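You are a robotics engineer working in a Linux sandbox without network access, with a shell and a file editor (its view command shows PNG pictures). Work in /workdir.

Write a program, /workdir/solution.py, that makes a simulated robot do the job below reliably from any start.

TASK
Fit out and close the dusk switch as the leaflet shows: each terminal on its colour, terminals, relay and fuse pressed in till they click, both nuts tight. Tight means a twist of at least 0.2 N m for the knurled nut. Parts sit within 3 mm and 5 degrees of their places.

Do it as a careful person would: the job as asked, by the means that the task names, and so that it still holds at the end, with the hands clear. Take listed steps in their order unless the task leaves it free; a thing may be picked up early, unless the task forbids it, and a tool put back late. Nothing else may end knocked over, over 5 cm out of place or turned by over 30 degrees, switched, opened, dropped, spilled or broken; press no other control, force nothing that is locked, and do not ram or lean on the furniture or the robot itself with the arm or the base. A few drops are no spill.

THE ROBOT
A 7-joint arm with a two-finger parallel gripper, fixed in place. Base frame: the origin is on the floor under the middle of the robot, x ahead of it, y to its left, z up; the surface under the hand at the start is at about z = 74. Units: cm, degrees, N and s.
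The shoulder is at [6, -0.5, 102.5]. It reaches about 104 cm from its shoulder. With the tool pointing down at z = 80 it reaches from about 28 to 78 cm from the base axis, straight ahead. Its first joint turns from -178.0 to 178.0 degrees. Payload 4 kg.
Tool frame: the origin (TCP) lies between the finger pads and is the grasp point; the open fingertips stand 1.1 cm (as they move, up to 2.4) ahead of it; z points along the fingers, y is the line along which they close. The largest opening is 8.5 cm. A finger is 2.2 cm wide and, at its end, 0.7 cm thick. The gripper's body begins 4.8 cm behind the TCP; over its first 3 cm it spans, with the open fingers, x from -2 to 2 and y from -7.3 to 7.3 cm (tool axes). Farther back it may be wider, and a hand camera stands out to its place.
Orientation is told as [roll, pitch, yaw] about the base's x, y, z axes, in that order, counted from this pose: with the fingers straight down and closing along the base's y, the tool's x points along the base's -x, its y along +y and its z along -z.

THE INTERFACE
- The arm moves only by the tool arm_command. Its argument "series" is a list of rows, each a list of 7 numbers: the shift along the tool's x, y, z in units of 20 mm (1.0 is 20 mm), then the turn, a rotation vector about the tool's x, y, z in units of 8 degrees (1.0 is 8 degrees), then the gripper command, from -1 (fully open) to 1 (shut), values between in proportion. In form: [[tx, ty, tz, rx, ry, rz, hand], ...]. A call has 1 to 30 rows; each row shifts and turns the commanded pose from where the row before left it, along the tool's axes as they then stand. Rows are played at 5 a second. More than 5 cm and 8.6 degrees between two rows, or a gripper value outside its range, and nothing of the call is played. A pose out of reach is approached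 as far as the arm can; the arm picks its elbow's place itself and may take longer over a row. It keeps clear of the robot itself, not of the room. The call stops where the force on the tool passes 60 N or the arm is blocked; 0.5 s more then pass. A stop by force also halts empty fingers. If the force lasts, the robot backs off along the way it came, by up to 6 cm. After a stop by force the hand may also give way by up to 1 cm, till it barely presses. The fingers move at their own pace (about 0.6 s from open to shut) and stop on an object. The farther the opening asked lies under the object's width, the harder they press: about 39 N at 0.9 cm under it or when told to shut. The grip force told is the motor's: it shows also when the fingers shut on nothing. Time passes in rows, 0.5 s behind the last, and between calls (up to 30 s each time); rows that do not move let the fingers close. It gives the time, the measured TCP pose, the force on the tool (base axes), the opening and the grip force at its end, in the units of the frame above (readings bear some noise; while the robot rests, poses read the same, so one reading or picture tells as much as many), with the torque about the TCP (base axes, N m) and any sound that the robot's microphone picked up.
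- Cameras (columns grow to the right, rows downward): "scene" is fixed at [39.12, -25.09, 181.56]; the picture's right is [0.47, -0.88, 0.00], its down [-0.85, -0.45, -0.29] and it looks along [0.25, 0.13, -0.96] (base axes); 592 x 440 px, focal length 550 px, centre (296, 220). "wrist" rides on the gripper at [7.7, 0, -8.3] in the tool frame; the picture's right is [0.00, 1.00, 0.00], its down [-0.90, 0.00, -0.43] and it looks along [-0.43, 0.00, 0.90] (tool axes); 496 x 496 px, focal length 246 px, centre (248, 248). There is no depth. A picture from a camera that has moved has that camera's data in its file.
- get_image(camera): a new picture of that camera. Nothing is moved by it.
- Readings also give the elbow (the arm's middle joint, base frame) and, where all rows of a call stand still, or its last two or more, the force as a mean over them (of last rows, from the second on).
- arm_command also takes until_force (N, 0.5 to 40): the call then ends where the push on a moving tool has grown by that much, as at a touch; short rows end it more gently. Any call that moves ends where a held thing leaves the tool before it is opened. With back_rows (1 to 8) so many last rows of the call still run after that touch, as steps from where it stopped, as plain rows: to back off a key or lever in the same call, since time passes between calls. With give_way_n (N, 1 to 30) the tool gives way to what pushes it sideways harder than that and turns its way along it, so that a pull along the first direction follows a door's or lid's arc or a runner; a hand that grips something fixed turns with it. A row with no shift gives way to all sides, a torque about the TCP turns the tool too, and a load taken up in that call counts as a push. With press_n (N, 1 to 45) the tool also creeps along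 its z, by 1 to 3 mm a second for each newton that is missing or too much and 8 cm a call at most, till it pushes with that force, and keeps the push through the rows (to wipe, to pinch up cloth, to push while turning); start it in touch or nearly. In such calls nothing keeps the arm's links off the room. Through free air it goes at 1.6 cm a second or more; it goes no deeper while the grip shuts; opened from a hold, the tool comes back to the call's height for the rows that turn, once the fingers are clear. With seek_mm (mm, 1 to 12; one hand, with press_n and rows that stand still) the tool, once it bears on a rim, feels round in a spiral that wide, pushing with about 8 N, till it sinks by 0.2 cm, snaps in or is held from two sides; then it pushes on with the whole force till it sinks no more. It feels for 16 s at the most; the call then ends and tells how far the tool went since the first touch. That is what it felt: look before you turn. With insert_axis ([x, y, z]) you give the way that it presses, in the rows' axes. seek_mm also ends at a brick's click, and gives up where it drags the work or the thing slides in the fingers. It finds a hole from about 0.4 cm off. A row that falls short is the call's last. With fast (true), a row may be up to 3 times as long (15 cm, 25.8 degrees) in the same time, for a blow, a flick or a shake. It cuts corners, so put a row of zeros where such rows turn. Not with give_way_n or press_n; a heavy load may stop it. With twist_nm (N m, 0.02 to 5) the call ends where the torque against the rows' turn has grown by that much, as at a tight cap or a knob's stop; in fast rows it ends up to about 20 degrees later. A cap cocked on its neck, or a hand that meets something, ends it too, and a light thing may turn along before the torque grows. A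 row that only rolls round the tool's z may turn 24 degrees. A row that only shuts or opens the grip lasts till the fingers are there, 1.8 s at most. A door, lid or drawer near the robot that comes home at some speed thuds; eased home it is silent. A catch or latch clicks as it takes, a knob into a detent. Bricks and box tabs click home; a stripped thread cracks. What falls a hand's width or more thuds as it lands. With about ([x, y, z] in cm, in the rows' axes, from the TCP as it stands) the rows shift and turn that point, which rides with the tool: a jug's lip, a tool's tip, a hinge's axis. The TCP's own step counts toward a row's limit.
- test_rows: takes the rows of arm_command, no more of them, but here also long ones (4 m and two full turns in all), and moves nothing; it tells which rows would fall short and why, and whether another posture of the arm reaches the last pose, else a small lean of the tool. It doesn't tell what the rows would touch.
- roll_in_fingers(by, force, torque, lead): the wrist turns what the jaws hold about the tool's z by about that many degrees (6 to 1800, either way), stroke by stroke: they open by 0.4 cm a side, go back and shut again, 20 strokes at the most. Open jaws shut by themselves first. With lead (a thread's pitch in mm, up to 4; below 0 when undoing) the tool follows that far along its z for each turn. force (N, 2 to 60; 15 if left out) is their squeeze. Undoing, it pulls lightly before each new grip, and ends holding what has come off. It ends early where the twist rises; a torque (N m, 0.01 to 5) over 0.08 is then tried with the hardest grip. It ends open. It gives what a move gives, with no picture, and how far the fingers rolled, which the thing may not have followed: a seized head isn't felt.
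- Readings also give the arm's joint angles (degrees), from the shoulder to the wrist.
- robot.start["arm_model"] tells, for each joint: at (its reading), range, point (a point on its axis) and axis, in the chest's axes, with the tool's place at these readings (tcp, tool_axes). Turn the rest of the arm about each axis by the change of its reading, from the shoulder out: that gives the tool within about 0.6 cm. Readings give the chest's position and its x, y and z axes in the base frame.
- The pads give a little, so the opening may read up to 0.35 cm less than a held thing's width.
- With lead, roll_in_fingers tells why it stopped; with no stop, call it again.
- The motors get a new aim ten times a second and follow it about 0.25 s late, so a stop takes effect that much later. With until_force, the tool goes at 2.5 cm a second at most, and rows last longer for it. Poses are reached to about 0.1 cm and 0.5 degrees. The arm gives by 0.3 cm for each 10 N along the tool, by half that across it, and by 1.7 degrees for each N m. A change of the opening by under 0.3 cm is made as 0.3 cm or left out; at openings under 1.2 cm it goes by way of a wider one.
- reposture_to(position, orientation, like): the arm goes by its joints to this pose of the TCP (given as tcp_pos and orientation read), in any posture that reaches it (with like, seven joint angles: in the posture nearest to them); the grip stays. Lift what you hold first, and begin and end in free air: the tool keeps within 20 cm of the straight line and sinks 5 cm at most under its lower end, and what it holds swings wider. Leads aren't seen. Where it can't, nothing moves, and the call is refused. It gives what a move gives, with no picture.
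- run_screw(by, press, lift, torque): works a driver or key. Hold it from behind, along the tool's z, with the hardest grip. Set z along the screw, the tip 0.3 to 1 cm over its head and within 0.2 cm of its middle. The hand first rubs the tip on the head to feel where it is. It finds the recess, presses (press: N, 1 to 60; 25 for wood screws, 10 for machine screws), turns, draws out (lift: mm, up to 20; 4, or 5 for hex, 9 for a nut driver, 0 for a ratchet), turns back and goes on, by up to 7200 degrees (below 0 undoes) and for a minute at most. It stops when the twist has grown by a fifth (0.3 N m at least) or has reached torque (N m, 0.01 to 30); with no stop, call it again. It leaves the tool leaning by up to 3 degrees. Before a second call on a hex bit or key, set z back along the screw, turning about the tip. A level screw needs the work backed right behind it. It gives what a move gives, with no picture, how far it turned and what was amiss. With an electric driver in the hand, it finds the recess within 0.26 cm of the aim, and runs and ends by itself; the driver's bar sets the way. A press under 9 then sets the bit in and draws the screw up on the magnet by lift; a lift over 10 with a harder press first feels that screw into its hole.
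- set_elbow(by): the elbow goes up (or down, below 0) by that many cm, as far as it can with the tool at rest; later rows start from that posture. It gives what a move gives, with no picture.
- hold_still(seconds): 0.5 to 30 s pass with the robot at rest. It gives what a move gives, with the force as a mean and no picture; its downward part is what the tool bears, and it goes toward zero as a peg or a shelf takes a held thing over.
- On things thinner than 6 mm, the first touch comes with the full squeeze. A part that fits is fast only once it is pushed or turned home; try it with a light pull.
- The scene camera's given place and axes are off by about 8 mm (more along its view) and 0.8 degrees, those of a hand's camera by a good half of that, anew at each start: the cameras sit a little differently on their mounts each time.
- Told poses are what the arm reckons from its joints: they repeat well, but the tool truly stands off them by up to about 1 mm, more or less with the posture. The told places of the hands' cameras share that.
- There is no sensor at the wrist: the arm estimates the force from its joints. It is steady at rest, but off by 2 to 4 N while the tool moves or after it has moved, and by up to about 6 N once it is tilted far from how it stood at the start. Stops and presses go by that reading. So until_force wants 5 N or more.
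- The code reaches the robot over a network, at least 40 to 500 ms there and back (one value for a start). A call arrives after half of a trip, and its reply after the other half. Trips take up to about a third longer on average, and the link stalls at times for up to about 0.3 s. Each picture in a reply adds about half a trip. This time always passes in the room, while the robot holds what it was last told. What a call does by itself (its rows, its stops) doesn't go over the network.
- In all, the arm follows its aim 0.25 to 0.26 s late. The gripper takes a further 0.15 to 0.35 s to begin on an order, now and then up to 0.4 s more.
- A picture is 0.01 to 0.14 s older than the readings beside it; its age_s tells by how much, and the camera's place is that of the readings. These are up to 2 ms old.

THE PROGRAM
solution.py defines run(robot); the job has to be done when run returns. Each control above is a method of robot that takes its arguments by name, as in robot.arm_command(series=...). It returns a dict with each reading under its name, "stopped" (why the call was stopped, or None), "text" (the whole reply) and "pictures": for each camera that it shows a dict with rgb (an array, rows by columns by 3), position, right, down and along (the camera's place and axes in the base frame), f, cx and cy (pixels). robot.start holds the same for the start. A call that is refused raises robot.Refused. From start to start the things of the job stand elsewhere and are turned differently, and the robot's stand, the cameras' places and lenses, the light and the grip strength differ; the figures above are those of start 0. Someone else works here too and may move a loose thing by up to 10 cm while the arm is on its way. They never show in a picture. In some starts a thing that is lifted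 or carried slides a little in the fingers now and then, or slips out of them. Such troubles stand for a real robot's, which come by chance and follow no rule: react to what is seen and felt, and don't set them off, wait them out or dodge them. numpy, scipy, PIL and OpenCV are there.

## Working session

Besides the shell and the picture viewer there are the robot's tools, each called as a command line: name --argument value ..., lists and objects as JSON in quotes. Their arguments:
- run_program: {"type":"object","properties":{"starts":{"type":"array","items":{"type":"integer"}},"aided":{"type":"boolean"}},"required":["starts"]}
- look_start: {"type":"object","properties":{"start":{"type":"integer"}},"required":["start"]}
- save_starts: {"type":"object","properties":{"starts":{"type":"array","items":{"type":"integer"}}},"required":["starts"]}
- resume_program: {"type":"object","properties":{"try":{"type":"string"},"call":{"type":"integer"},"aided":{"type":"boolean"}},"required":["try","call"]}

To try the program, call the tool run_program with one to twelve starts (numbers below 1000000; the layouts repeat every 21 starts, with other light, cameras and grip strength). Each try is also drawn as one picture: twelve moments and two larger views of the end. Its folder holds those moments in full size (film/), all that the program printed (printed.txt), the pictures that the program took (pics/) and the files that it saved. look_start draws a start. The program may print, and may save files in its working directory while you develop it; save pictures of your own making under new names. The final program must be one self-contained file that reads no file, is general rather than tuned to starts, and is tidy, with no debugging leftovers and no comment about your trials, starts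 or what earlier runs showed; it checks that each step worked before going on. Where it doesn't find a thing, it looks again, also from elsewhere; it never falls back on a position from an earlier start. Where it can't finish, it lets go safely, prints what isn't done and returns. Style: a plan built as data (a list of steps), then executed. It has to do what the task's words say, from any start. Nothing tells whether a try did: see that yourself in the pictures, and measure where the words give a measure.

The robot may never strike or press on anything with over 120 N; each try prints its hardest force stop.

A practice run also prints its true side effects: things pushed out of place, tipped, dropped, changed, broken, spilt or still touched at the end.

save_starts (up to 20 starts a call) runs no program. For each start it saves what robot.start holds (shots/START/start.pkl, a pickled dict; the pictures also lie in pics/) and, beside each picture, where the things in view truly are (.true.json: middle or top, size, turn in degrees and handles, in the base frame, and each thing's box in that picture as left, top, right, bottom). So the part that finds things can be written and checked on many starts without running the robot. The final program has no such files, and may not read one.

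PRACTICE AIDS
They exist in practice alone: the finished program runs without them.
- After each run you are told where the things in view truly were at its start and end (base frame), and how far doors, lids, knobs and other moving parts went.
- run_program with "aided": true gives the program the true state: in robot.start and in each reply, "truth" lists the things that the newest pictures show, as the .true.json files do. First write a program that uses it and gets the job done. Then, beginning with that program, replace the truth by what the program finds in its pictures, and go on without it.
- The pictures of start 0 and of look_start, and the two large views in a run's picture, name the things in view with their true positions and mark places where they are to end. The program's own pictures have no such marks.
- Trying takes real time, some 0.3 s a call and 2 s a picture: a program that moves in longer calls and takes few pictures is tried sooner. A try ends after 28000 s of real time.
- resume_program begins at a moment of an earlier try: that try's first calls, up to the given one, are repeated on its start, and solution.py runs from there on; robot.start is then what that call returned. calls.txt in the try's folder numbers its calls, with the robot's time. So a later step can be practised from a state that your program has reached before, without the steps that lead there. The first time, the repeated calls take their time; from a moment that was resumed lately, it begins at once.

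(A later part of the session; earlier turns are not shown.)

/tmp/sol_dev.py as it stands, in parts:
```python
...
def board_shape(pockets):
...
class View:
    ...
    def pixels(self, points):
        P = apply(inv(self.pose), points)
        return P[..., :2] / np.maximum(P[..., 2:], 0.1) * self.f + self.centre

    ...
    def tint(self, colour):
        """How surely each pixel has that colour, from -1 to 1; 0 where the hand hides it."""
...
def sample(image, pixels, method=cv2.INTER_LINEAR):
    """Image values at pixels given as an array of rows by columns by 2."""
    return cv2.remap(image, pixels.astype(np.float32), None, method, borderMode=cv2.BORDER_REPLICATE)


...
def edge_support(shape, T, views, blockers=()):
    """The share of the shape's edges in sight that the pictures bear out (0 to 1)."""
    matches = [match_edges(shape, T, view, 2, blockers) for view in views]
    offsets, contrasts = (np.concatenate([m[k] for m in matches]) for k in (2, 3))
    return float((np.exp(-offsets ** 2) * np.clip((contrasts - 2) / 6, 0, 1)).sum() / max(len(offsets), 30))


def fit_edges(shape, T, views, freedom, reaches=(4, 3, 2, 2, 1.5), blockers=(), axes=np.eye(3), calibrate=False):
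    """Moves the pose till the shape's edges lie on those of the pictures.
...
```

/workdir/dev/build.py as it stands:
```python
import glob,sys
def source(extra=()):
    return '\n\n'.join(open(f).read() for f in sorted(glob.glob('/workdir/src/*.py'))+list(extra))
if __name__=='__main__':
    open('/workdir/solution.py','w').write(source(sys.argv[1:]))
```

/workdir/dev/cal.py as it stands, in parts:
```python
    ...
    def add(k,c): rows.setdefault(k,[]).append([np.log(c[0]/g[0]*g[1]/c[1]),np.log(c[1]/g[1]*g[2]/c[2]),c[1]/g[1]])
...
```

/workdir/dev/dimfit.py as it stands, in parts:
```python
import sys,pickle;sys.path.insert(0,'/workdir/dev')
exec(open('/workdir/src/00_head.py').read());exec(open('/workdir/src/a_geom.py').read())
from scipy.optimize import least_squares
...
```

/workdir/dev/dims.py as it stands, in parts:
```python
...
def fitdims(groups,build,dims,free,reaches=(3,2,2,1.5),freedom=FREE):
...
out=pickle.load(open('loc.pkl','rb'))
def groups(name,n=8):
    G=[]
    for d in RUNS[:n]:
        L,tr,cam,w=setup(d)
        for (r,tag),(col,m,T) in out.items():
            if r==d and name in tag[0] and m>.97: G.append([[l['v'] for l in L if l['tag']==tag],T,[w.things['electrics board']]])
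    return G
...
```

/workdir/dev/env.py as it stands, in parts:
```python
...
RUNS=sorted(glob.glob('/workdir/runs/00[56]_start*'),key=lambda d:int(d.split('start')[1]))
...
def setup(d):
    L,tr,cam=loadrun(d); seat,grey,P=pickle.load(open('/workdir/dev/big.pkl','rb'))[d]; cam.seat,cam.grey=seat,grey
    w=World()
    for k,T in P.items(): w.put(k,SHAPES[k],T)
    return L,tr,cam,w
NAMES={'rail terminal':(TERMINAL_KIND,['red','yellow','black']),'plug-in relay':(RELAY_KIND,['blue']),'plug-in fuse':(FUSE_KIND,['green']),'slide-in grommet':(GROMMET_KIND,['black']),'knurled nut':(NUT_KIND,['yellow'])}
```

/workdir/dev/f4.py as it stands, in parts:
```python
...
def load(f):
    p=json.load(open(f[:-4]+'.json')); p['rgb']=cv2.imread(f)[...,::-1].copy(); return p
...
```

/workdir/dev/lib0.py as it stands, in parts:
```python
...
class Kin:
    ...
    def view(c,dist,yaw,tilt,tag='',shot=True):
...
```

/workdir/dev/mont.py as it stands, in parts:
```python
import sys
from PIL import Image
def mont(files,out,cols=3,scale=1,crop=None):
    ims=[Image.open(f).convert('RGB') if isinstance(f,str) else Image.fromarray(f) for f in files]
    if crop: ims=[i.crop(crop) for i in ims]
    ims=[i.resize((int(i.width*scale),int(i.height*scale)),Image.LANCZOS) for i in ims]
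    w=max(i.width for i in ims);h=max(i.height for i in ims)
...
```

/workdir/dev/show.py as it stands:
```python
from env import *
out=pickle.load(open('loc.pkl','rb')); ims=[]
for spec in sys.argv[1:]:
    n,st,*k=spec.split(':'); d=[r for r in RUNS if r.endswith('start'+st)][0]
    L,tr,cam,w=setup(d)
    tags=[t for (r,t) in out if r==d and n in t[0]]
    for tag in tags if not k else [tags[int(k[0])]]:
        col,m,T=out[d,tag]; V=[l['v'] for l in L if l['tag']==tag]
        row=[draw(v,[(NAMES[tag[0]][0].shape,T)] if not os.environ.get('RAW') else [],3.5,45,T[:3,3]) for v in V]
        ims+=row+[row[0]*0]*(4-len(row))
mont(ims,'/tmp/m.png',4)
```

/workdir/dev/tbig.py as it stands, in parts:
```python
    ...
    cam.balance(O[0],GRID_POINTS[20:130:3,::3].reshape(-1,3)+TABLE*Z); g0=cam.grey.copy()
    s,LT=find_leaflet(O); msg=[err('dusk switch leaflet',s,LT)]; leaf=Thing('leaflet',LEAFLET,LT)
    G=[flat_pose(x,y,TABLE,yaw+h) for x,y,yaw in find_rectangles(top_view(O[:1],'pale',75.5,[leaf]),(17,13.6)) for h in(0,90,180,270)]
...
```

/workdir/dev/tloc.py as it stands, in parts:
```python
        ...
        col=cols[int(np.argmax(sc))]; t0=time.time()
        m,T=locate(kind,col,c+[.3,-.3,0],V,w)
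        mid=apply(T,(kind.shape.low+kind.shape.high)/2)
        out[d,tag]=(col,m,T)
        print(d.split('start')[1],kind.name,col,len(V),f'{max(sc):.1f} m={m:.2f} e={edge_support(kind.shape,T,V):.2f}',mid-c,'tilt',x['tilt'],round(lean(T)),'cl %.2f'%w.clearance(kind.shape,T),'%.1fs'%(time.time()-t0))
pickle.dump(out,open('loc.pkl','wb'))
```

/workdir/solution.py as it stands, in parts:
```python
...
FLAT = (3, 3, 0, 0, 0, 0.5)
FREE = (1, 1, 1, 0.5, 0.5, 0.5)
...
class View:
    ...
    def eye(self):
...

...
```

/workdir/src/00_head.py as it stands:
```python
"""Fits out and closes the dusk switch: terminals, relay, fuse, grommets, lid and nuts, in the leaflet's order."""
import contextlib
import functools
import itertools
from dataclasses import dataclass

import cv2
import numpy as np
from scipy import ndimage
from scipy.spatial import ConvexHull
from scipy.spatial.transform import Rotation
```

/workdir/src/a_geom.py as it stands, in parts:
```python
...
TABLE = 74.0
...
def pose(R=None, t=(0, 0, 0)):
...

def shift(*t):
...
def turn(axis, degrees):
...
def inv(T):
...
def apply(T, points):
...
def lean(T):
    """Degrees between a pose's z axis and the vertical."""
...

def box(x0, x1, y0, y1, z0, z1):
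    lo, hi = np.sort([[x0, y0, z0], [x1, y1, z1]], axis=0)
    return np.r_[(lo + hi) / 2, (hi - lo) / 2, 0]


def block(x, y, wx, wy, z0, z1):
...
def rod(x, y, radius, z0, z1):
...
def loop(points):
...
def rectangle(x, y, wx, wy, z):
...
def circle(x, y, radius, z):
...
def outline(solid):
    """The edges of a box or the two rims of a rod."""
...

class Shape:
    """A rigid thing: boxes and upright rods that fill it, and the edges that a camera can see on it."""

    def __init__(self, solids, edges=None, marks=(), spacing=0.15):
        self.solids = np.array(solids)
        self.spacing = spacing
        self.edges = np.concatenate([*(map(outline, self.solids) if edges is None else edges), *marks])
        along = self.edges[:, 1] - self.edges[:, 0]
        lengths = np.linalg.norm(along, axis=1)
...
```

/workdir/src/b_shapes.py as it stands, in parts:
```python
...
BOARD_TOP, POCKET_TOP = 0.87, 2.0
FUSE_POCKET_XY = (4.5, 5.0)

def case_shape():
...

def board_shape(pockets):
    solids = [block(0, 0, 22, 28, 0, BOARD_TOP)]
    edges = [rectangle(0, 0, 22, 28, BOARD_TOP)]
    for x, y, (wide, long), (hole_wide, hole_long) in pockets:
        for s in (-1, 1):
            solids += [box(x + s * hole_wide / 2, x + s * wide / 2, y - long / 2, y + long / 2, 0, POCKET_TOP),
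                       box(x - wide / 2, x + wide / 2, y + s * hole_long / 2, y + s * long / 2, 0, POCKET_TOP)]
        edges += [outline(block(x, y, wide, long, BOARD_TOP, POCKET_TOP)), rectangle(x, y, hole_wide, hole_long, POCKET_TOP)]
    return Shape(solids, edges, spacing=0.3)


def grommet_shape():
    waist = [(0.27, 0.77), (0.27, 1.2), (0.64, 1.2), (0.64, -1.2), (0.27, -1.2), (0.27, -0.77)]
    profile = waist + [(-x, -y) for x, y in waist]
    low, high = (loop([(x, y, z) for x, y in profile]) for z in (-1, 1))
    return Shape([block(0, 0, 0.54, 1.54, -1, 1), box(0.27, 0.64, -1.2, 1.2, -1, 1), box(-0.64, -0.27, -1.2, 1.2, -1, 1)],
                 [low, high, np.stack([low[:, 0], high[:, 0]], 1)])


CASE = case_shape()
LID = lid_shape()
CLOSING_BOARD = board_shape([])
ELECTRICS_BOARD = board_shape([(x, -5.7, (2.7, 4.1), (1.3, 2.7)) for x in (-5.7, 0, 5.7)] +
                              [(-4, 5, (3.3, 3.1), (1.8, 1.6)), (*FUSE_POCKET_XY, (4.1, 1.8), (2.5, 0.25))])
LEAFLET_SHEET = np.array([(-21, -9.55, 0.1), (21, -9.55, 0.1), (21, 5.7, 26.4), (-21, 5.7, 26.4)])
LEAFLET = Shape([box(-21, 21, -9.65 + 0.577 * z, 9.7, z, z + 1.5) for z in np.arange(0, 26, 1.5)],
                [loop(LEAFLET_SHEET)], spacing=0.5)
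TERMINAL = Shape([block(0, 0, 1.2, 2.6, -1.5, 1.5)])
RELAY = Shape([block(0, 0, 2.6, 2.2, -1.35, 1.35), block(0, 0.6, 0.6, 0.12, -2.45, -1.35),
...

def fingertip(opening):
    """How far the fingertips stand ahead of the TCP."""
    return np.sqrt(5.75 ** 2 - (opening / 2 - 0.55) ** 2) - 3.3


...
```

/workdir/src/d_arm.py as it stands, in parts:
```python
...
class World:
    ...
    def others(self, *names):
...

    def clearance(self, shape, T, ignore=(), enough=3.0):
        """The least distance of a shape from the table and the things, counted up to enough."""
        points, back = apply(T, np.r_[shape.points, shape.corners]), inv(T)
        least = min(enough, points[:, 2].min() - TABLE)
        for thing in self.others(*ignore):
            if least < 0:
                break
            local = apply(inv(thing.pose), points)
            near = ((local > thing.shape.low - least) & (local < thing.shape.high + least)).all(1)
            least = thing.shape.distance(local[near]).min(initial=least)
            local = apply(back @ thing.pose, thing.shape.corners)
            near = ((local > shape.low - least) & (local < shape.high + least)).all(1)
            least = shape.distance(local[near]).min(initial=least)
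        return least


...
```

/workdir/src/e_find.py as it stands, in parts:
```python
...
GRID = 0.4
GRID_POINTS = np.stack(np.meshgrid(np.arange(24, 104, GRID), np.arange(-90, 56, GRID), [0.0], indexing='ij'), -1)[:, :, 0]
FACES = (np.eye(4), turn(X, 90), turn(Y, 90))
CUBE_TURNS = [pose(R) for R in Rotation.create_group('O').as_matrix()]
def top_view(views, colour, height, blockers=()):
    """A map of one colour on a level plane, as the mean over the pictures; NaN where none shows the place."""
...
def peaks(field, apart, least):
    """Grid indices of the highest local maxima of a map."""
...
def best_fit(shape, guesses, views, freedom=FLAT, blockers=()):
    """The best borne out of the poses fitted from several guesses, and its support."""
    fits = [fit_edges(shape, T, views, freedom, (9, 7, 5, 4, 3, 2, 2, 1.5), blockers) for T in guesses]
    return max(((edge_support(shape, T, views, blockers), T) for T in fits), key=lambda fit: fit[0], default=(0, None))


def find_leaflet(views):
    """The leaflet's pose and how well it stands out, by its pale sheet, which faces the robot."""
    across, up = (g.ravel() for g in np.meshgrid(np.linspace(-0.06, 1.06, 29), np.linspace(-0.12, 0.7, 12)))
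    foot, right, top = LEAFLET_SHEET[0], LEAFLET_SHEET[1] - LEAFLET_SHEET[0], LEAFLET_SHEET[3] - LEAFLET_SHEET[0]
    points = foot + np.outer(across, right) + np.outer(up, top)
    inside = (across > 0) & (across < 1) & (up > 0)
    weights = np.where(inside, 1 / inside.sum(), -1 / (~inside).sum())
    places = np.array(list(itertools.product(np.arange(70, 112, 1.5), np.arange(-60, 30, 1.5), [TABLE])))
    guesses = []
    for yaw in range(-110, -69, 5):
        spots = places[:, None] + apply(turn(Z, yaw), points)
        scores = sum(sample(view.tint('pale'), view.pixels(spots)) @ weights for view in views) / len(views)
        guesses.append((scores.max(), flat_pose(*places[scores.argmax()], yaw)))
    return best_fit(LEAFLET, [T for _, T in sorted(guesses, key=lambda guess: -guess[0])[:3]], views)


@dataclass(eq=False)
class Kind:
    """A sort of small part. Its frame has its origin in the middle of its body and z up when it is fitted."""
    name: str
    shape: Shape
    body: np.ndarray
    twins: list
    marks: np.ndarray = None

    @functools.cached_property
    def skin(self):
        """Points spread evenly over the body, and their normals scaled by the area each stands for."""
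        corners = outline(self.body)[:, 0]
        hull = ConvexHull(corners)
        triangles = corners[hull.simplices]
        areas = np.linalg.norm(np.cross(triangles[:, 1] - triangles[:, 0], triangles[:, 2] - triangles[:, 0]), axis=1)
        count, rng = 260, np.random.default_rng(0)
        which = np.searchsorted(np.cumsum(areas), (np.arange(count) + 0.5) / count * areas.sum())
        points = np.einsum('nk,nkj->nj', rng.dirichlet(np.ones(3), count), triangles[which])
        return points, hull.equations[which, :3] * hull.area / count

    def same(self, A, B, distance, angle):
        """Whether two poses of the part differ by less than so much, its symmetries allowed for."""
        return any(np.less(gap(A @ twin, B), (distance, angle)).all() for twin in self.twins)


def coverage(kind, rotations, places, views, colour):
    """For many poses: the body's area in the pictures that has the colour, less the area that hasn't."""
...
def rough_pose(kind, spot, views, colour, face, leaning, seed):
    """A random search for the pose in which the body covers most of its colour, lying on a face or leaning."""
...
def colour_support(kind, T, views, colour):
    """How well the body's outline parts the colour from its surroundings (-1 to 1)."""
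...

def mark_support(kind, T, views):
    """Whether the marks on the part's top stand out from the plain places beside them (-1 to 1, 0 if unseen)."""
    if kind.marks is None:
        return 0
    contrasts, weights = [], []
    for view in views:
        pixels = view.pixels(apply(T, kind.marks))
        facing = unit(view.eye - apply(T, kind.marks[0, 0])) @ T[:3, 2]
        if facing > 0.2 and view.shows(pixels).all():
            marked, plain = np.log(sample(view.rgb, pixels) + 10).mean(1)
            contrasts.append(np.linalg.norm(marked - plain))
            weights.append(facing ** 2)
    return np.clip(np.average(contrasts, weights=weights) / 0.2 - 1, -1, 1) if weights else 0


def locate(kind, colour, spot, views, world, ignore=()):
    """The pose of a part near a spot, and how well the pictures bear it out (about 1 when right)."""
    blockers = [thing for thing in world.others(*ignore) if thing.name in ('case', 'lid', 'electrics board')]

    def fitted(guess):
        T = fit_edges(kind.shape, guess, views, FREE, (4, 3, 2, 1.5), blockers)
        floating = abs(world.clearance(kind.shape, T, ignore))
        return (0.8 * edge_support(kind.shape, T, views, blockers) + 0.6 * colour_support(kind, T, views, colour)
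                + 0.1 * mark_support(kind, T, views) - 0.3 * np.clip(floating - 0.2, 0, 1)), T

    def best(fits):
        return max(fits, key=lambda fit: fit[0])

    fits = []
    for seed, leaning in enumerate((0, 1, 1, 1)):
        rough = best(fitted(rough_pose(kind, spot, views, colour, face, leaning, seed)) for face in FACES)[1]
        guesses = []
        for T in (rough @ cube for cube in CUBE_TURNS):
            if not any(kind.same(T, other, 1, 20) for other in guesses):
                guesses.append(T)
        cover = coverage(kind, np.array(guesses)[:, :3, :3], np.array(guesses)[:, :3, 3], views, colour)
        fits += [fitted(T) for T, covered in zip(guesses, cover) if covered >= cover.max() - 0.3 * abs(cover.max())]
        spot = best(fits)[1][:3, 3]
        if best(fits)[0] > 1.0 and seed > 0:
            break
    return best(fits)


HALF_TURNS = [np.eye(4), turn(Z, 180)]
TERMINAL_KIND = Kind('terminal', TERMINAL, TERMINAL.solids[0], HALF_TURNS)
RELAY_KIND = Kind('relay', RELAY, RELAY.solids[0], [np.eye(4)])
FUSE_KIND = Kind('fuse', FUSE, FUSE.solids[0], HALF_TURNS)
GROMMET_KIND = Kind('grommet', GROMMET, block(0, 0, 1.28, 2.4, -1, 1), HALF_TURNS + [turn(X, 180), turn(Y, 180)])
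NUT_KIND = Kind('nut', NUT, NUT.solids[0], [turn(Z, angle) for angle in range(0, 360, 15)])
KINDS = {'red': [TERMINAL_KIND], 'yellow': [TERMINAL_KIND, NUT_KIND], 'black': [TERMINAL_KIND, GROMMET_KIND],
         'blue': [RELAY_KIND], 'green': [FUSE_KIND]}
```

View /tmp/m.png

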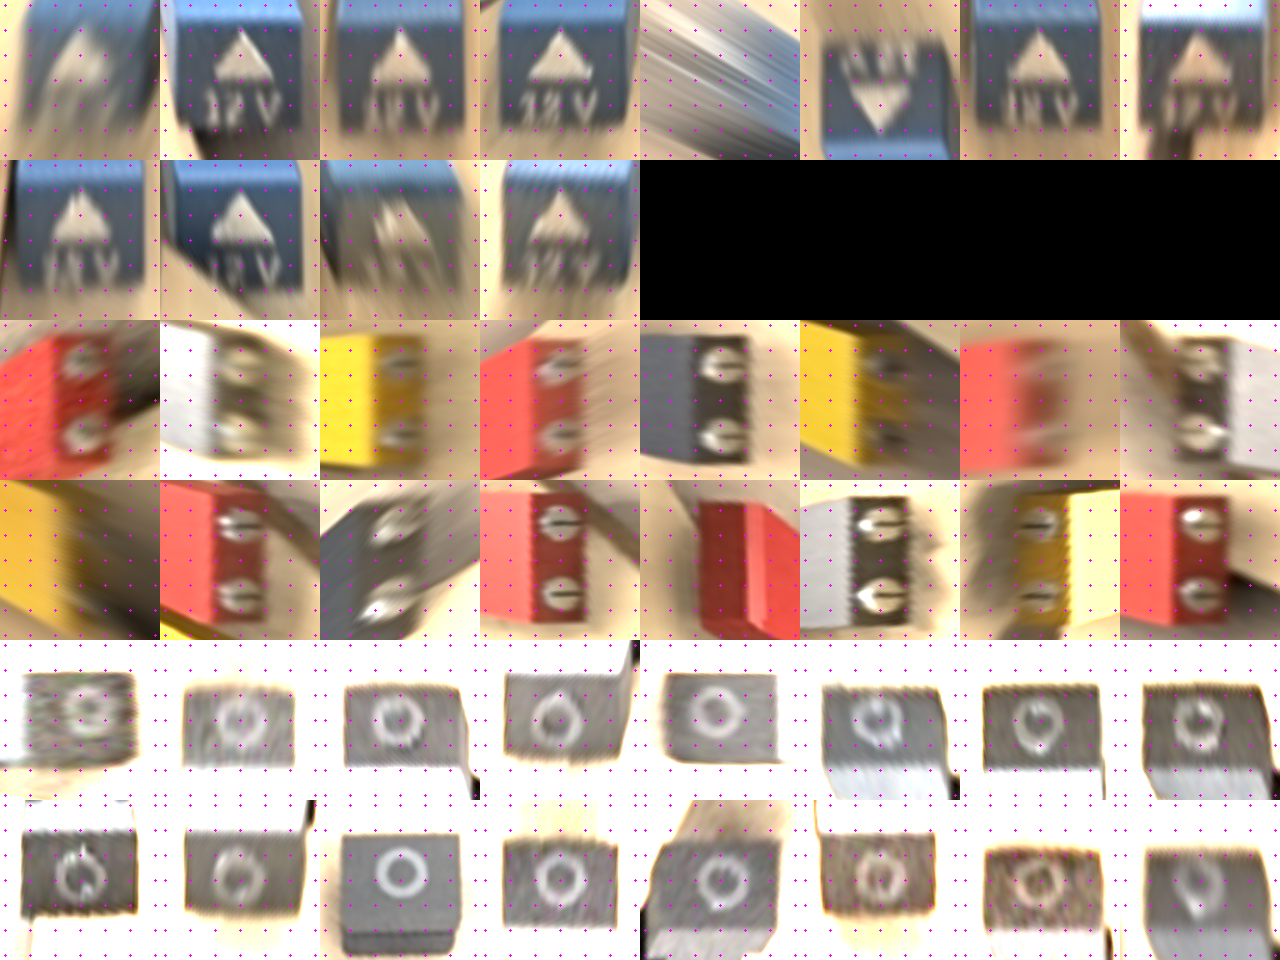

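```bash
cd /workdir && python3 - <<'E'
s=open('src/a_geom.py').read()
s=s.replace('''class Shape:''','''def prism(*profiles):
    """The edges of a body that is given by level cuts, each a list of its corners."""
    rings = [np.array(profile, float) for profile in profiles]
    return np.concatenate([loop(ring) for ring in rings] + [np.stack(pair, 1) for pair in zip(rings, rings[1:])])


class Shape:''')
open('src/a_geom.py','w').write(s)
E
cd dev; cat > dims2.py <<'E'
from dims import *
def chamfered(x,y,wx,wy,z0,z1,c,h):
    cuts=[rectangle(x,y,wx-2*i,wy-2*i,z)[:,0] for i,z in((0,z1),(0,z0+h),(c,z0))]
    return [block(x,y,wx,wy,z0+h,z1),block(x,y,wx-2*c,wy-2*c,z0,z0+h)],prism(*cuts)
def term(d):
    s,e=chamfered(0,0,d['x'],d['y'],-d['z'],d['z'],d['c'],d['h'])
    return Shape(s,[e],[circle(0,k*d['sy'],d['sr'],d['z']+d['sz']) for k in(-1,1)])
def grom(d):
    S_=[block(0,0,2*d['xi'],2*d['cy'],d['cz'],d['z'])];E=[]
    waist=[(d['xi'],d['cy']),(d['xi'],d['y']),(d['xo'],d['y']),(d['xo'],-d['y']),(d['xi'],-d['y']),(d['xi'],-d['cy'])]
    E.append(loop([(x,y,d['z']) for x,y in waist+[(-x,-y) for x,y in waist]]))
    E.append(outline(S_[0])[[0,1,2,3,8,9,10,11]])
    for k in(-1,1):
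        s,e=chamfered(k*(d['xi']+d['xo'])/2,0,d['xo']-d['xi'],2*d['y'],-d['z'],d['z'],d['c'],d['h']); S_+=s; E.append(e[4:])
        for r in(d['r0'],d['r1']): E.append(circle(0,d['rz'],r,k*(d['xo']+.01))[...,[2,0,1]])
    return Shape(S_,E)
def orient(G,sh):
    for g in G:
        F=[fit_edges(sh,g[1]@f,g[0],FREE,(3,2,1.5),g[2]) for f in(np.eye(4),turn(X,180))]
        sc=[edge_support(sh,T,g[0],g[2]) for T in F]; g[1]=F[int(np.argmax(sc))]; print('%.2f/%.2f:%d'%(max(sc),min(sc),lean(g[1])),end=' ')
    print()
D=dict(x=1.2,y=2.6,z=1.5,c=.18,h=.2,sy=.7,sr=.36,sz=.03)
G=groups('term',8); orient(G,term(D)); D=fitdims(G,term,D,list(D)); orient(G,term(D))
import dims
D=dict(xi=.27,xo=.64,y=1.2,z=1.,cy=.77,cz=-.6,c=.12,h=.2,r0=.28,r1=.5,rz=.15)
G=[]
for d in RUNS:
    L,tr,cam,w=setup(d)
    for (r,tag),(col,m,T) in out.items():
        if r==d and 'grom' in tag[0] and m>.85: G.append([[l['v'] for l in L if l['tag']==tag],T,[]])
orient(G,grom(D)); D=fitdims(G,grom,D,list(D)); orient(G,grom(D))
E
python3 dims2.py | sed 's/np.float64//g'
```

```text
0.72/0.51:90 0.76/0.55:90 0.73/0.57:90 0.77/0.56:90 0.86/0.63:90 0.77/0.56:90 0.66/0.56:90 0.70/0.53:90 0.82/0.58:90 0.74/0.56:90 0.79/0.59:106 0.89/0.71:90 0.78/0.56:90 0.82/0.64:80 0.79/0.58:90 0.73/0.57:89 0.83/0.58:91 0.81/0.64:90 0.78/0.53:105 0.78/0.57:110 0.80/0.62:90 0.80/0.63:91 
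{'x': 1.197, 'y': 2.611, 'z': 1.506, 'c': 0.155, 'h': 0.164, 'sy': 0.705, 'sr': 0.357, 'sz': -0.008} 0.785051385861835 [(90.4), (90.7), (91.0), (90.6), (90.6), (90.4), (90.9), (90.6), (90.2), (90.4), (106.1), (90.6), (90.5), (80.2), (90.5), (90.6), (91.1), (91.1), (105.5), (110.4), (90.6), (90.8)]
0.70/0.50:90 0.71/0.57:90 0.77/0.60:90 0.80/0.59:90 0.86/0.61:90 0.78/0.60:90 0.65/0.55:90 0.70/0.50:90 0.82/0.62:90 0.75/0.59:90 0.82/0.60:106 0.88/0.67:90 0.80/0.61:90 0.83/0.69:80 0.80/0.61:90 0.75/0.61:90 0.85/0.60:90 0.80/0.65:90 0.81/0.55:105 0.81/0.55:110 0.79/0.61:90 0.80/0.65:90 
0.58/0.50:91 0.67/0.52:0 0.74/0.61:0 0.71/0.55:0 0.60/0.49:89 0.70/0.55:0 0.74/0.53:0 0.79/0.65:0 0.77/0.54:0 0.73/0.56:0 0.75/0.54:88 0.73/0.56:0 0.69/0.50:27 0.73/0.56:0 0.63/0.50:0 0.68/0.53:0 0.72/0.57:0 0.75/0.56:0 0.69/0.58:90 0.74/0.50:89 0.78/0.59:0 0.72/0.56:0 
{'xi': 0.244, 'xo': 0.654, 'y': 1.195, 'z': 0.972, 'cy': 0.774, 'cz': -0.521, 'c': 0.102, 'h': 0.199, 'r0': 0.284, 'r1': 0.513, 'rz': 0.095} 0.7548969370458999 [(90.7), (0.5), (0.2), (0.2), (90.1), (0.5), (0.3), (0.2), (0.1), (0.3), (90.9), (0.1), (27.1), (0.2), (0.5), (0.2), (0.4), (0.2), (89.9), (91.0), (0.0), (0.2)]
0.64/0.52:90 0.71/0.54:0 0.80/0.64:0 0.77/0.59:0 0.66/0.54:89 0.75/0.59:0 0.78/0.56:0 0.83/0.68:0 0.83/0.59:0 0.75/0.58:0 0.79/0.57:90 0.80/0.58:0 0.76/0.54:27 0.77/0.57:0 0.67/0.51:0 0.72/0.55:0 0.76/0.59:0 0.78/0.59:0 0.73/0.61:89 0.72/0.51:90 0.82/0.63:0 0.77/0.60:0 
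```

```bash
cd /workdir && python3 - <<'E'
s=open('src/b_shapes.py').read()
a=s.index('def grommet_shape'); b=s.index('CASE = case_shape()')
s=s[:a]+'''def chamfered(x, wx, wy, half, inset, rise):
    """The solids and edges of a block whose foot is chamfered."""
    cuts = [rectangle(x, 0, wx - 2 * i, wy - 2 * i, z)[:, 0] for i, z in ((0, half), (0, rise - half), (inset, -half))]
    return [block(x, 0, wx, wy, rise - half, half), block(x, 0, wx - 2 * inset, wy - 2 * inset, -half, 0)], prism(*cuts)


def terminal_shape():
    solids, edges = chamfered(0, 1.2, 2.6, 1.5, 0.155, 0.165)
    return Shape(solids, [edges], [circle(0, y, 0.36, 1.5) for y in (-0.7, 0.7)])


def grommet_shape():
    waist = [(0.25, 0.77), (0.25, 1.2), (0.65, 1.2), (0.65, -1.2), (0.25, -1.2), (0.25, -0.77)]
    solids = [block(0, 0, 0.5, 1.54, -0.55, 0.98)]
    edges = [loop([(s * x, s * y, 0.98) for s in (1, -1) for x, y in waist]), np.delete(outline(solids[0]), range(4, 8), 0)]
    for s in (-1, 1):
        flange, flange_edges = chamfered(0.45 * s, 0.4, 2.4, 0.98, 0.1, 0.2)
        solids += flange
        edges += [flange_edges[4:], *(circle(0, 0.1, r, 0.66 * s)[..., [2, 0, 1]] for r in (0.28, 0.51))]
    return Shape(solids, edges)


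'''+s[b:]
a=s.index('TERMINAL = '); b=s.index('def fingertip')
s=s[:a]+'''TERMINAL = terminal_shape()
RELAY = Shape([block(0, 0, 2.56, 2.16, -1.38, 1.38), block(0, 0.6, 0.54, 0.16, -2.38, -1.38),
               *(block(x, -0.3, 0.16, 0.54, -2.38, -1.38) for x in (-0.7, 0.7))],
              marks=[loop([(0, 1, 1.39), (-0.62, -0.02, 1.39), (0.62, -0.02, 1.39)])])
FUSE = Shape([block(0, 0, 2.86, 0.85, -1.08, 1.08), *(block(x, 0, 0.83, 0.1, -2.1, -1.08) for x in (-0.8, 0.8))])
GROMMET = grommet_shape()
NUT = Shape([rod(0, 0, 1.32, -0.5, 0.5), rod(0, 0, 0.73, -1.0, -0.5)], marks=[circle(0, 0, 0.34, z) for z in (0.5, -1.0)])


'''+s[b:]
open('src/b_shapes.py','w').write(s)
s=open('src/e_find.py').read()
a=s.index('def mark_support'); b=s.index('def locate')
s=s[:a]+s[b:]
s=s.replace("    marks: np.ndarray = None\n","")
s=s.replace("+ 0.1 * mark_support(kind, T, views) - 0.3","- 0.3")
s=s.replace("TERMINAL, TERMINAL.solids[0], HALF_TURNS","TERMINAL, block(0, 0, 1.2, 2.6, -1.5, 1.5), HALF_TURNS")
s=s.replace("HALF_TURNS + [turn(X, 180), turn(Y, 180)]","HALF_TURNS")
s=s.replace("cover.max() - 0.3 * abs","cover.max() - 0.5 * abs")
s=s.replace("(4, 3, 2, 1.5), blockers)\n        floating","(5, 4, 3, 2, 1.5), blockers)\n        floating")
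s=s.replace("""            break
    return best(fits)""","""            break
    merit, T = best(fits)
    return T, merit, merit - max([m for m, other in fits if not kind.same(T, other, 1, 30)], default=0)""")
open('src/e_find.py','w').write(s)
s=open('dev/tloc.py').read()
s=s.replace("m,T=locate","T,m,mg=locate").replace("m={m:.2f} e","m={m:.2f} mg={mg:.2f} e")
open('dev/tloc.py','w').write(s)
E
cd dev; python3 tloc.py term,grom,relay,fuse,nut > /tmp/tg.txt; awk '{split($6,a,"=");split($7,b,"="); if (a[2]<0.9||b[2]<0.07) print}' /tmp/tg.txt; wc -l /tmp/tg.txt; awk '{t[$2]+=$NF;n[$2]++}END{for(k in t)print k,t[k]/n[k]}' /tmp/tg.txt
```

```text
0 relay blue 4 1.0 m=0.70 mg=0.00 e=0.36 [-0.13  0.12  0.81] tilt 90 105 cl -0.06 5.8s
3 grommet black 4 1.0 m=0.89 mg=0.10 e=0.64 [ 0.07  0.12 -0.09] tilt 0 1 cl -0.06 3.1s
12 grommet black 4 0.9 m=0.65 mg=0.02 e=0.39 [-0.04 -0.16  0.32] tilt 0 84 cl 0.03 2.4s
108 /tmp/tg.txt
nut 1.07917
relay 3.64167
terminal 1.78611
fuse 1.475
grommet 2.12917
```

```bash
cd /workdir && python3 - <<'E'
s=open('src/e_find.py').read()
a=s.index('def locate'); b=s.index('HALF_TURNS =')
s=s[:a]+'''def locate(kind, colour, spot, views, world, ignore=()):
    """The pose of a part near a spot, how well the pictures bear it out (about 1 when right) and by what lead."""
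    blockers = [thing for thing in world.others(*ignore) if thing.name in ('case', 'lid', 'electrics board')]
    fits = []

    def fit(guess, level):
        if level:
            guess = turn_onto(guess, Z)
            guess = shift(0, 0, world.ground(guess[:3, 3]) - apply(guess, kind.shape.corners)[:, 2].min()) @ guess
        T = fit_edges(kind.shape, guess, views, FREE, (5, 4, 3, 2, 1.5), blockers)
        floating = abs(world.clearance(kind.shape, T, ignore))
        fits.append((0.8 * edge_support(kind.shape, T, views, blockers) + 0.6 * colour_support(kind, T, views, colour)
                     - 0.3 * np.clip(floating - 0.2, 0, 1), T))
        return fits[-1]

    for seed, level in enumerate((True, False) * 3):
        rough = max((fit(rough_pose(kind, spot, views, colour, face, not level, seed), level) for face in FACES),
                    key=itemgetter(0))[1]
        guesses = []
        for T in (rough @ cube for cube in CUBE_TURNS):
            if not any(kind.same(T, other, 1, 20) for other in guesses):
                guesses.append(T)
        cover = coverage(kind, np.array(guesses)[:, :3, :3], np.array(guesses)[:, :3, 3], views, colour)
        for T in itertools.compress(guesses, cover >= cover.max() - 0.5 * abs(cover.max())):
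            fit(T, level)
        merit, T = max(fits, key=itemgetter(0))
        if merit > (0.95 if seed else 1.05):
            break
    return T, merit, merit - max([m for m, other in fits if not kind.same(T, other, 1, 30)], default=0)


'''+s[b:]
open('src/e_find.py','w').write(s)
s=open('src/00_head.py').read()
s=s.replace("from dataclasses import dataclass\n","from dataclasses import dataclass\nfrom operator import itemgetter\n")
open('src/00_head.py','w').write(s)
s=open('src/a_geom.py').read()
s=s.replace('''def box(''','''def turn_onto(T, direction):
    """T turned about its origin by the least angle that lays one of its axes along the direction."""
    along = direction @ T[:3, :3]
    nearest = np.abs(along).argmax()
    rotation = Rotation.align_vectors([direction], [np.sign(along[nearest]) * T[:3, nearest]])[0]
    return pose(rotation.as_matrix() @ T[:3, :3], T[:3, 3])


def box(''',1)
open('src/a_geom.py','w').write(s)
s=open('src/d_arm.py').read()
s=s.replace('''    def clearance(self, shape, T, ignore=(), enough=3.0):''','''    def ground(self, point):
        """The height of the table or board under a point."""
        boards = [thing for thing in self.others() if thing.name.endswith('board')]
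        return TABLE + BOARD_TOP * any((np.abs(apply(inv(b.pose), point)) < b.shape.high)[:2].all() for b in boards)

    def clearance(self, shape, T, ignore=(), enough=3.0):''',1)
open('src/d_arm.py','w').write(s)
E
cd dev; python3 tloc.py term,grom,relay,fuse,nut > /tmp/tg.txt; awk '{split($6,a,"=");split($7,b,"="); if (a[2]<0.92||b[2]<0.07) print}' /tmp/tg.txt; wc -l /tmp/tg.txt; awk '{t[$2]+=$NF;n[$2]++}END{for(k in t)print k,t[k]/n[k]}' /tmp/tg.txt
cat > dims3.py <<'E'
from dims import *
def board(d):
    return S.board_shape([(x,d['ty'],(d['tw'],d['tl']),(d['hw'],d['hl'])) for x in(d['t0'],d['t1'],d['t2'])]+[(d['rx'],d['ry'],(d['rw'],d['rl']),(d['rhw'],d['rhl'])),(d['fx'],d['fy'],(d['fw'],d['fl']),(d['fhw'],d['fhl']))]) if not setattr(S,'POCKET_TOP',d['top']) and not setattr(S,'BOARD_TOP',d['bt']) else 0
D=dict(ty=-6,tw=2.9,tl=4.3,hw=1.3,hl=2.7,t0=-5.8,t1=0,t2=5.8,rx=-4,ry=5,rw=3.3,rl=3.1,rhw=1.8,rhl=1.6,fx=4.5,fy=5,fw=4.1,fl=1.8,fhw=2.5,fhl=.25,top=2.0,bt=.87)
G=[]
for d in RUNS[:8]:
    L,tr,cam,w=setup(d)
    G.append([[l['v'] for l in L if isinstance(l['tag'],tuple) and ('electrics' in l['tag'][0] or 'relay' in l['tag'][0])]+[l['v'] for l in L if l['tag']=='survey'][:2],w.things['electrics board'].pose,[]])
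fitdims(G,board,D,list(D),(4,3,2,2,1.5),FLAT)
E
python3 dims3.py | sed 's/np.float64//g'
```

```text
3 grommet black 4 1.0 m=0.89 mg=0.10 e=0.64 [ 0.07  0.12 -0.09] tilt 0 1 cl -0.06 4.3s
3 terminal yellow 4 0.5 m=0.93 mg=0.06 e=0.60 [-0.05  0.14 -0.05] tilt 90 91 cl -0.04 4.4s
4 terminal red 4 -1.0 m=0.73 mg=0.01 e=0.38 [ 3.3  -0.78  0.05] tilt 90 87 cl -0.29 5.7s
12 grommet black 4 0.9 m=0.67 mg=0.01 e=0.42 [ 0.17  0.09 -0.04] tilt 0 4 cl -0.03 2.7s
108 /tmp/tg.txt
nut 0.645833
relay 2.46667
terminal 1.18611
fuse 0.641667
grommet 1.88333
{'ty': -6.003, 'tw': 2.919, 'tl': 4.319, 'hw': 1.355, 'hl': 2.741, 't0': -5.997, 't1': -0.002, 't2': 5.998, 'rx': -4.011, 'ry': 5.052, 'rw': 3.299, 'rl': 3.087, 'rhw': 1.752, 'rhl': 1.552, 'fx': 4.525, 'fy': 5.062, 'fw': 4.084, 'fl': 1.838, 'fhw': 2.52, 'fhl': 0.207, 'top': 1.776, 'bt': 0.871} 0.7221261079794912 [(0.0), (0.0), (0.0), (0.0), (0.0), (0.0), (0.0), (0.0)]
```

```bash
cd /workdir && python3 - <<'E'
s=open('src/b_shapes.py').read()
s=s.replace("for x, y, (wide, long), (hole_wide, hole_long) in pockets:","for x, y, top, (wide, long), (hole_wide, hole_long) in pockets:")
a=s.index('def board_shape'); b=s.index('def chamfered')
s=s[:a]+s[a:b].replace('POCKET_TOP','top')+s[b:]
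a=s.index('ELECTRICS_BOARD ='); b=s.index('LEAFLET_SHEET =')
s=s[:a]+'''ELECTRICS_BOARD = board_shape([(x, -6, 1.7, (2.92, 4.32), (1.35, 2.75)) for x in (-6, 0, 6)] +
                              [(*RELAY_POCKET_XY, POCKET_TOP, (3.3, 3.1), (1.75, 1.55)),
                               (*FUSE_POCKET_XY, POCKET_TOP, (4.1, 1.82), (2.52, 0.22))])
'''+s[b:]
s=s.replace("FUSE_POCKET_XY = (4.5, 5.0)","RELAY_POCKET_XY, FUSE_POCKET_XY = (-4.0, 5.0), (4.5, 5.0)")
open('src/b_shapes.py','w').write(s)
s=open('dev/dims3.py').read()
s=s.replace("(x,d['ty'],","(x,d['ty'],d['top'],").replace("(d['rx'],d['ry'],","(d['rx'],d['ry'],d['rt'],").replace("(d['fx'],d['fy'],","(d['fx'],d['fy'],d['ft'],").replace("top=2.0","top=1.7,rt=2.,ft=2.").replace("5.8","6")
open('dev/dims3.py','w').write(s)
E
cd dev; python3 dims3.py | sed 's/np.float64//g'; python3 show.py grom:12:0
```

```text
{'ty': -5.999, 'tw': 2.929, 'tl': 4.33, 'hw': 1.357, 'hl': 2.751, 't0': -6.004, 't1': 0.002, 't2': 6.012, 'rx': -4.004, 'ry': 5.017, 'rw': 3.333, 'rl': 3.152, 'rhw': 1.743, 'rhl': 1.553, 'fx': 4.51, 'fy': 5.01, 'fw': 4.088, 'fl': 1.86, 'fhw': 2.504, 'fhl': 0.255, 'top': 1.691, 'rt': 1.981, 'ft': 1.996, 'bt': 0.875} 0.7783383581291428 [(0.0), (0.0), (0.0), (0.0), (0.0), (0.0), (0.0), (0.0)]
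```

View /tmp/m.png

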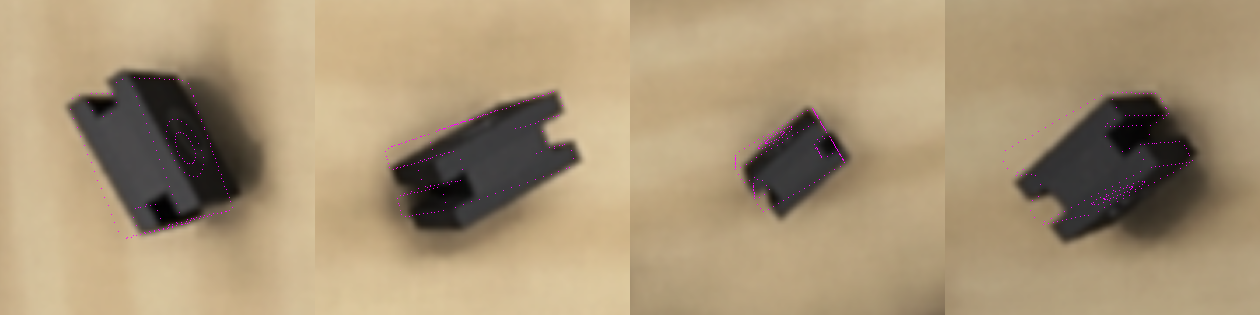

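```bash
cd /workdir/dev; cat cal.py; python3 - <<'E'
import json,glob,collections
T=collections.defaultdict(list); feet=set()
for s in range(20):
    seen={}
    for f in glob.glob(f'/workdir/shots/{s}/pics/*.true.json'):
        j=json.load(open(f)); j=j if isinstance(j,list) else j.get('things',j)
        for x in j: seen[x['name'],tuple(x['centre'])]=x
    for x in seen.values():
        T[x['name']].append(x['tilt'])
        if 'case' in x['name'] or 'board' in x['name']: feet.add(x['foot_top_z'][0])
for k,v in T.items(): print(k,sorted(collections.Counter(v).items()))
print(feet)
E
```

```text
from env import *
out={}
rows={}
for d in RUNS:
    L,tr,cam=loadrun(d); c=[x for x in tr if x['name']=='dusk switch case'][0]
    V=[l['v'] for l in L if l['tag']=='case']
    T=fit_edges(CASE,flat_pose(*c['centre'][:2],74,c['yaw']),V,(3,3,.05,0,0,.5),(14,12,10,8,6,4,3,2,2,1.5),calibrate=True)
    out[d]=(cam.seat,T)
    print(d[-7:],T[:3,3]-[*c['centre'][:2],74],round(heading(T[:3,0])-c['yaw'],1),cam.seat[:3,3],np.degrees(Rotation.from_matrix(cam.seat[:3,:3]).as_rotvec()),np.array([edge_support(CASE,T,[v]) for v in V]),end=' ')
    def col(v,P):
        px=v.pixels(np.array(P,float)); ok=v.shows(px)
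        return np.median(sample(v.rgb,px[ok][None])[0],0) if ok.any() else np.full(3,np.nan)
    ring=[apply(T,(11*np.cos(a),10*np.sin(a),0)) for a in np.arange(0,6.3,.1)]
    tab=np.array([col(v,ring) for v in V]); print(np.median(tab,0),tab[:,1].round())
    g=np.median(tab,0)
    def add(k,c): rows.setdefault(k,[]).append([np.log(c[0]/g[0]*g[1]/c[1]),np.log(c[1]/g[1]*g[2]/c[2]),c[1]/g[1]])
    for v in V: add('plate',col(v,apply(T,[(x,y,1) for x in(-7,-4,4,7) for y in(-6,6)])))
    for l in L:
        v=l['v']
        if l['tag']=='survey':
            for x in tr:
                if 'board' in x['name']: add('board',col(v,apply(flat_pose(*x['centre'][:2],74.9,x['yaw']),[(i,j,0) for i in(-8,-2,2,8) for j in(-11,0,11)])))
                if 'lid' in x['name']: add('lid',col(v,apply(flat_pose(*x['centre'][:2],77.7,x['yaw']),[(i,j,0) for i in(-5,5) for j in(-3,0,3)])))
                if 'leaflet' in x['name']: add('leaf',col(v,apply(flat_pose(*x['centre'][:2],74,x['yaw']),[(i,-9.55+.58*j,j) for i in range(-20,20) for j in(1,3,5,7)])))
        if isinstance(l['tag'],tuple): add('table',col(v,[np.array(l['tag'][1:])*[1,1,0]+[i,j,74] for i in (-25,25) for j in (-15,0,15)]))
pickle.dump(out,open('cal.pkl','wb'))
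for k,r in rows.items(): print(k,np.nanpercentile(r,[2,15,50,85,98],axis=0).T.tolist().__repr__()[:0],*np.nanpercentile(r,[2,15,50,85,98],axis=0).T)
dusk switch case [(0, 20)]
slide-in grommet [(0, 30), (27, 1), (90, 9)]
sensor lid [(0, 19), (7, 1)]
rail terminal [(66, 1), (79, 1), (80, 1), (90, 51), (98, 1), (104, 1), (105, 1), (109, 1), (116, 1), (120, 1)]
plug-in relay [(90, 20)]
plug-in fuse [(0, 1), (90, 19)]
knurled nut [(0, 28), (17, 1), (40, 1), (41, 1), (42, 3), (43, 1), (44, 1), (46, 1), (48, 1), (51, 1), (54, 1)]
electrics board [(0, 10)]
closing board [(0, 7)]
dusk switch leaflet [(0, 2)]
{74.0}
```

```bash
cd /workdir && python3 - <<'E'
s=open('src/b_shapes.py').read()
a=s.index('LEAFLET_SHEET ='); b=s.index('TERMINAL = ')
s=s[:a]+'''LEAFLET = Shape([box(-21, 21, 0, 12, 0, 30.4)], [loop([(-21, 0, 0), (21, 0, 0), (21, 0, 30.4), (-21, 0, 30.4)])], spacing=0.5)
'''+s[b:]
open('src/b_shapes.py','w').write(s)
s=open('src/e_find.py').read()
a=s.index('def find_leaflet'); b=s.index('@dataclass(eq=False)\nclass Kind')
s=s[:a]+'''def find_leaflet(views):
    """How well the leaflet is borne out and its pose, by its pale sheet, which faces the robot and leans back."""
    across, up = (g.ravel() for g in np.meshgrid(np.linspace(-23.5, 23.5, 29), np.linspace(-3.6, 21, 12)))
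    inside = (np.abs(across) < 21) & (up > 0)
    weights = np.where(inside, 1 / inside.sum(), -1 / (~inside).sum())
    places = np.array(list(itertools.product(np.arange(60, 102, 1.5), np.arange(-60, 30, 1.5), [TABLE + 0.1])))
    guesses = []
    for yaw in range(-110, -69, 5):
        stance = turn(Z, yaw) @ turn(X, -30)
        spots = places[:, None] + apply(stance, np.outer(across, X) + np.outer(up, Z))
        scores = sum(sample(view.tint('pale'), view.pixels(spots)) @ weights for view in views) / len(views)
        guesses.append((scores.max(), shift(places[scores.argmax()]) @ stance))
    return best_fit(LEAFLET, [T for _, T in sorted(guesses, key=itemgetter(0))[-3:]], views, (3, 3, 1, 0.03, 0.03, 0.5))


def find_blobs(views, colour, blockers, least):
    """Spots on the table where a small thing of that colour may lie, the likeliest first."""
    heights = TABLE + np.array([0.9, 1.7, 2.5])
    fields = [ndimage.gaussian_filter(np.nan_to_num(top_view(views, colour, height, blockers), nan=-1), 0.45 / GRID)
              for height in heights]
    return [GRID_POINTS[index] + heights[np.argmax(fields, axis=0)[index]] * Z
            for index in peaks(np.max(fields, axis=0), 1.6, least)]


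'''+s[b:]
s=s.replace("key=lambda fit: fit[0], default","key=itemgetter(0), default")
open('src/e_find.py','w').write(s)
E
cd dev; sed -i "s/s,LT=find_leaflet(O); msg=\[err('dusk switch leaflet',s,LT)\]/s,LT=find_leaflet(O); msg=[err('dusk switch leaflet',s,LT@turn(X,30)@shift(0,9.55,0))]/" tbig.py; python3 tbig.py | cut -c1-70
cat > tblob.py <<'E'
from env import *
for d in RUNS:
    L,tr,cam,w=setup(d); V=[l['v'] for l in L if l['tag']=='survey']; B=[w.things[k] for k in('case','lid','leaflet')]
    tags=[t for t in dict.fromkeys(l['tag'] for l in L if isinstance(l['tag'],tuple)) if t[0] in NAMES]; msg=[]
    for col in KINDS:
        f=np.max([ndimage.gaussian_filter(np.nan_to_num(top_view(V,col,TABLE+h,B),nan=-1),.45/GRID) for h in(.9,1.7,2.5)],0)
        m=col[:3]+':'
        for p in find_blobs(V,col,B,-.3)[:7]:
            i=np.round((p[:2]-GRID_POINTS[0,0,:2])/GRID).astype(int)
            e=[(np.linalg.norm(p[:2]-t[1:3]),t[0]) for t in tags if col in NAMES[t[0]][1]]; e=min(e)
            m+=' %.1f%s'%(f[tuple(i)],'' if e[0]<1.3 else '~' if e[0]<3 else '!')
        msg.append(m)
    print(d.split('start')[1],*msg,sep=' | ')
E
python3 tblob.py
```

```text
_start0 dusk sw 0.93 0.38 0.8 | dusk sw 0.78 0.28 -0.1 | sensor  0.78 
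_start1 dusk sw 0.67 0.98 -0.1 | dusk sw 0.68 0.26 -0.7 | sensor  0.89
_start3 dusk sw 0.92 1.34 0.7 | dusk sw 0.59 0.96 0.5 | sensor  0.84 0
_start4 dusk sw 0.90 0.64 -0.3 | dusk sw 0.75 0.27 -0.2 | sensor  0.78
_start5 dusk sw 0.91 0.23 -0.4 | dusk sw 0.67 0.81 -0.5 | sensor  0.82
_start6 dusk sw 0.86 0.45 -0.1 | dusk sw 0.82 0.44 -0.3 | sensor  0.80
_start8 dusk sw 0.82 0.99 -0.4 | dusk sw 0.80 0.87 0.0 | sensor  0.85 
_start9 dusk sw 0.99 1.04 -0.5 | dusk sw 0.84 0.92 0.5 | sensor  0.79 
start12 dusk sw 0.96 0.27 0.0 | dusk sw 0.80 0.22 0.0 | sensor  0.87 0
start13 dusk sw 0.80 0.56 0.1 | dusk sw 0.86 0.43 0.2 | sensor  0.90 0
start16 dusk sw 0.87 0.42 0.3 | dusk sw 0.74 0.35 0.0 | sensor  0.83 0
start19 dusk sw 0.88 0.39 -0.6 | dusk sw 0.87 0.55 -0.3 | sensor  0.62
0 | red: 1.0 | yel: 1.0 1.0 0.1 | bla: 1.0! 1.0! 1.0! 1.0! 1.0! 1.0! 1.0! | blu: 1.0 | gre: 0.7
1 | red: 1.0 | yel: 1.0 1.0 0.9 | bla: 1.0! 1.0! 1.0! 1.0! 1.0! 1.0! 1.0! | blu: 1.0 | gre: 1.0
3 | red: 1.0 | yel: 1.0 0.9 0.9 | bla: 1.0 0.7 0.5 0.4! -0.1! | blu: 1.0 | gre: 1.0
4 | red: 1.0 | yel: 0.9 0.9 0.5 | bla: 1.0 0.9! 0.9! 0.9! 0.5 0.5 -0.0! | blu: 1.0 | gre: 1.0
5 | red: 1.0 | yel: 1.0 1.0 0.9 | bla: 1.0 0.8 0.6 0.1! 0.1! 0.0! -0.0! | blu: 1.0~ | gre: 0.4
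6 | red: 1.0 | yel: 1.0 1.0 -0.0 | bla: 1.0! 1.0! 1.0! 1.0! 1.0! 1.0! 1.0! | blu: 1.0 | gre: 1.0
8 | red: 1.0 | yel: 1.0 1.0 0.9 | bla: 1.0! 1.0! 1.0! 1.0! 1.0! 1.0! 1.0! | blu: 1.0 | gre: 1.0 -0.3!
9 | red: 1.0 | yel: 1.0 1.0 | bla: 1.0 0.7 0.5 -0.0! -0.1! -0.3! | blu: 1.0 | gre: 1.0
12 | red: 1.0 | yel: 1.0 1.0 1.0 | bla: 0.9 0.6 0.5 -0.1! | blu: 1.0 | gre: 0.9
13 | red: 1.0 | yel: 1.0 1.0 1.0 | bla: 1.0! 1.0! 1.0! 1.0! 1.0! 1.0! 1.0! | blu: 1.0 | gre: 1.0 -0.2! -0.2! -0.2! -0.3! -0.3!
16 | red: 1.0 | yel: 1.0 1.0 0.9 | bla: 1.0! 1.0! 1.0! 1.0! 1.0! 1.0! 1.0! | blu: 1.0 | gre: 1.0 -0.2! -0.2! -0.3! -0.3! -0.3! -0.3!
19 | red: 1.0 | yel: 1.0 1.0 1.0 | bla: 1.0! 1.0! 1.0! 1.0! 1.0! 1.0! 1.0! | blu: 1.0 | gre: 1.0
```

```bash
cd /workdir/dev; cat > tmap.py <<'E'
from env import *
ims=[]
for st in sys.argv[1:]:
    d=[r for r in RUNS if r.endswith('start'+st)][0]
    L,tr,cam,w=setup(d); V=[l['v'] for l in L if l['tag']=='survey']; B=[w.things[k] for k in('case','lid','leaflet')]
    for v in V[::2] if st!='9' else V[2:]: ims.append(cv2.resize(np.clip(v.rgb,0,255).astype('u1'),(365,365)))
    f=[np.nan_to_num(top_view(V,c,75.7,B),nan=-1.2) for c in('black','yellow')]
    ims.append(np.concatenate([(np.dstack([x[::-1,::-1][20:]]*3)*100+128).astype('u1') for x in f]))
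mont(ims,'/tmp/m.png',3)
E
python3 tmap.py 9 13 6
```

```text
(no output)
```

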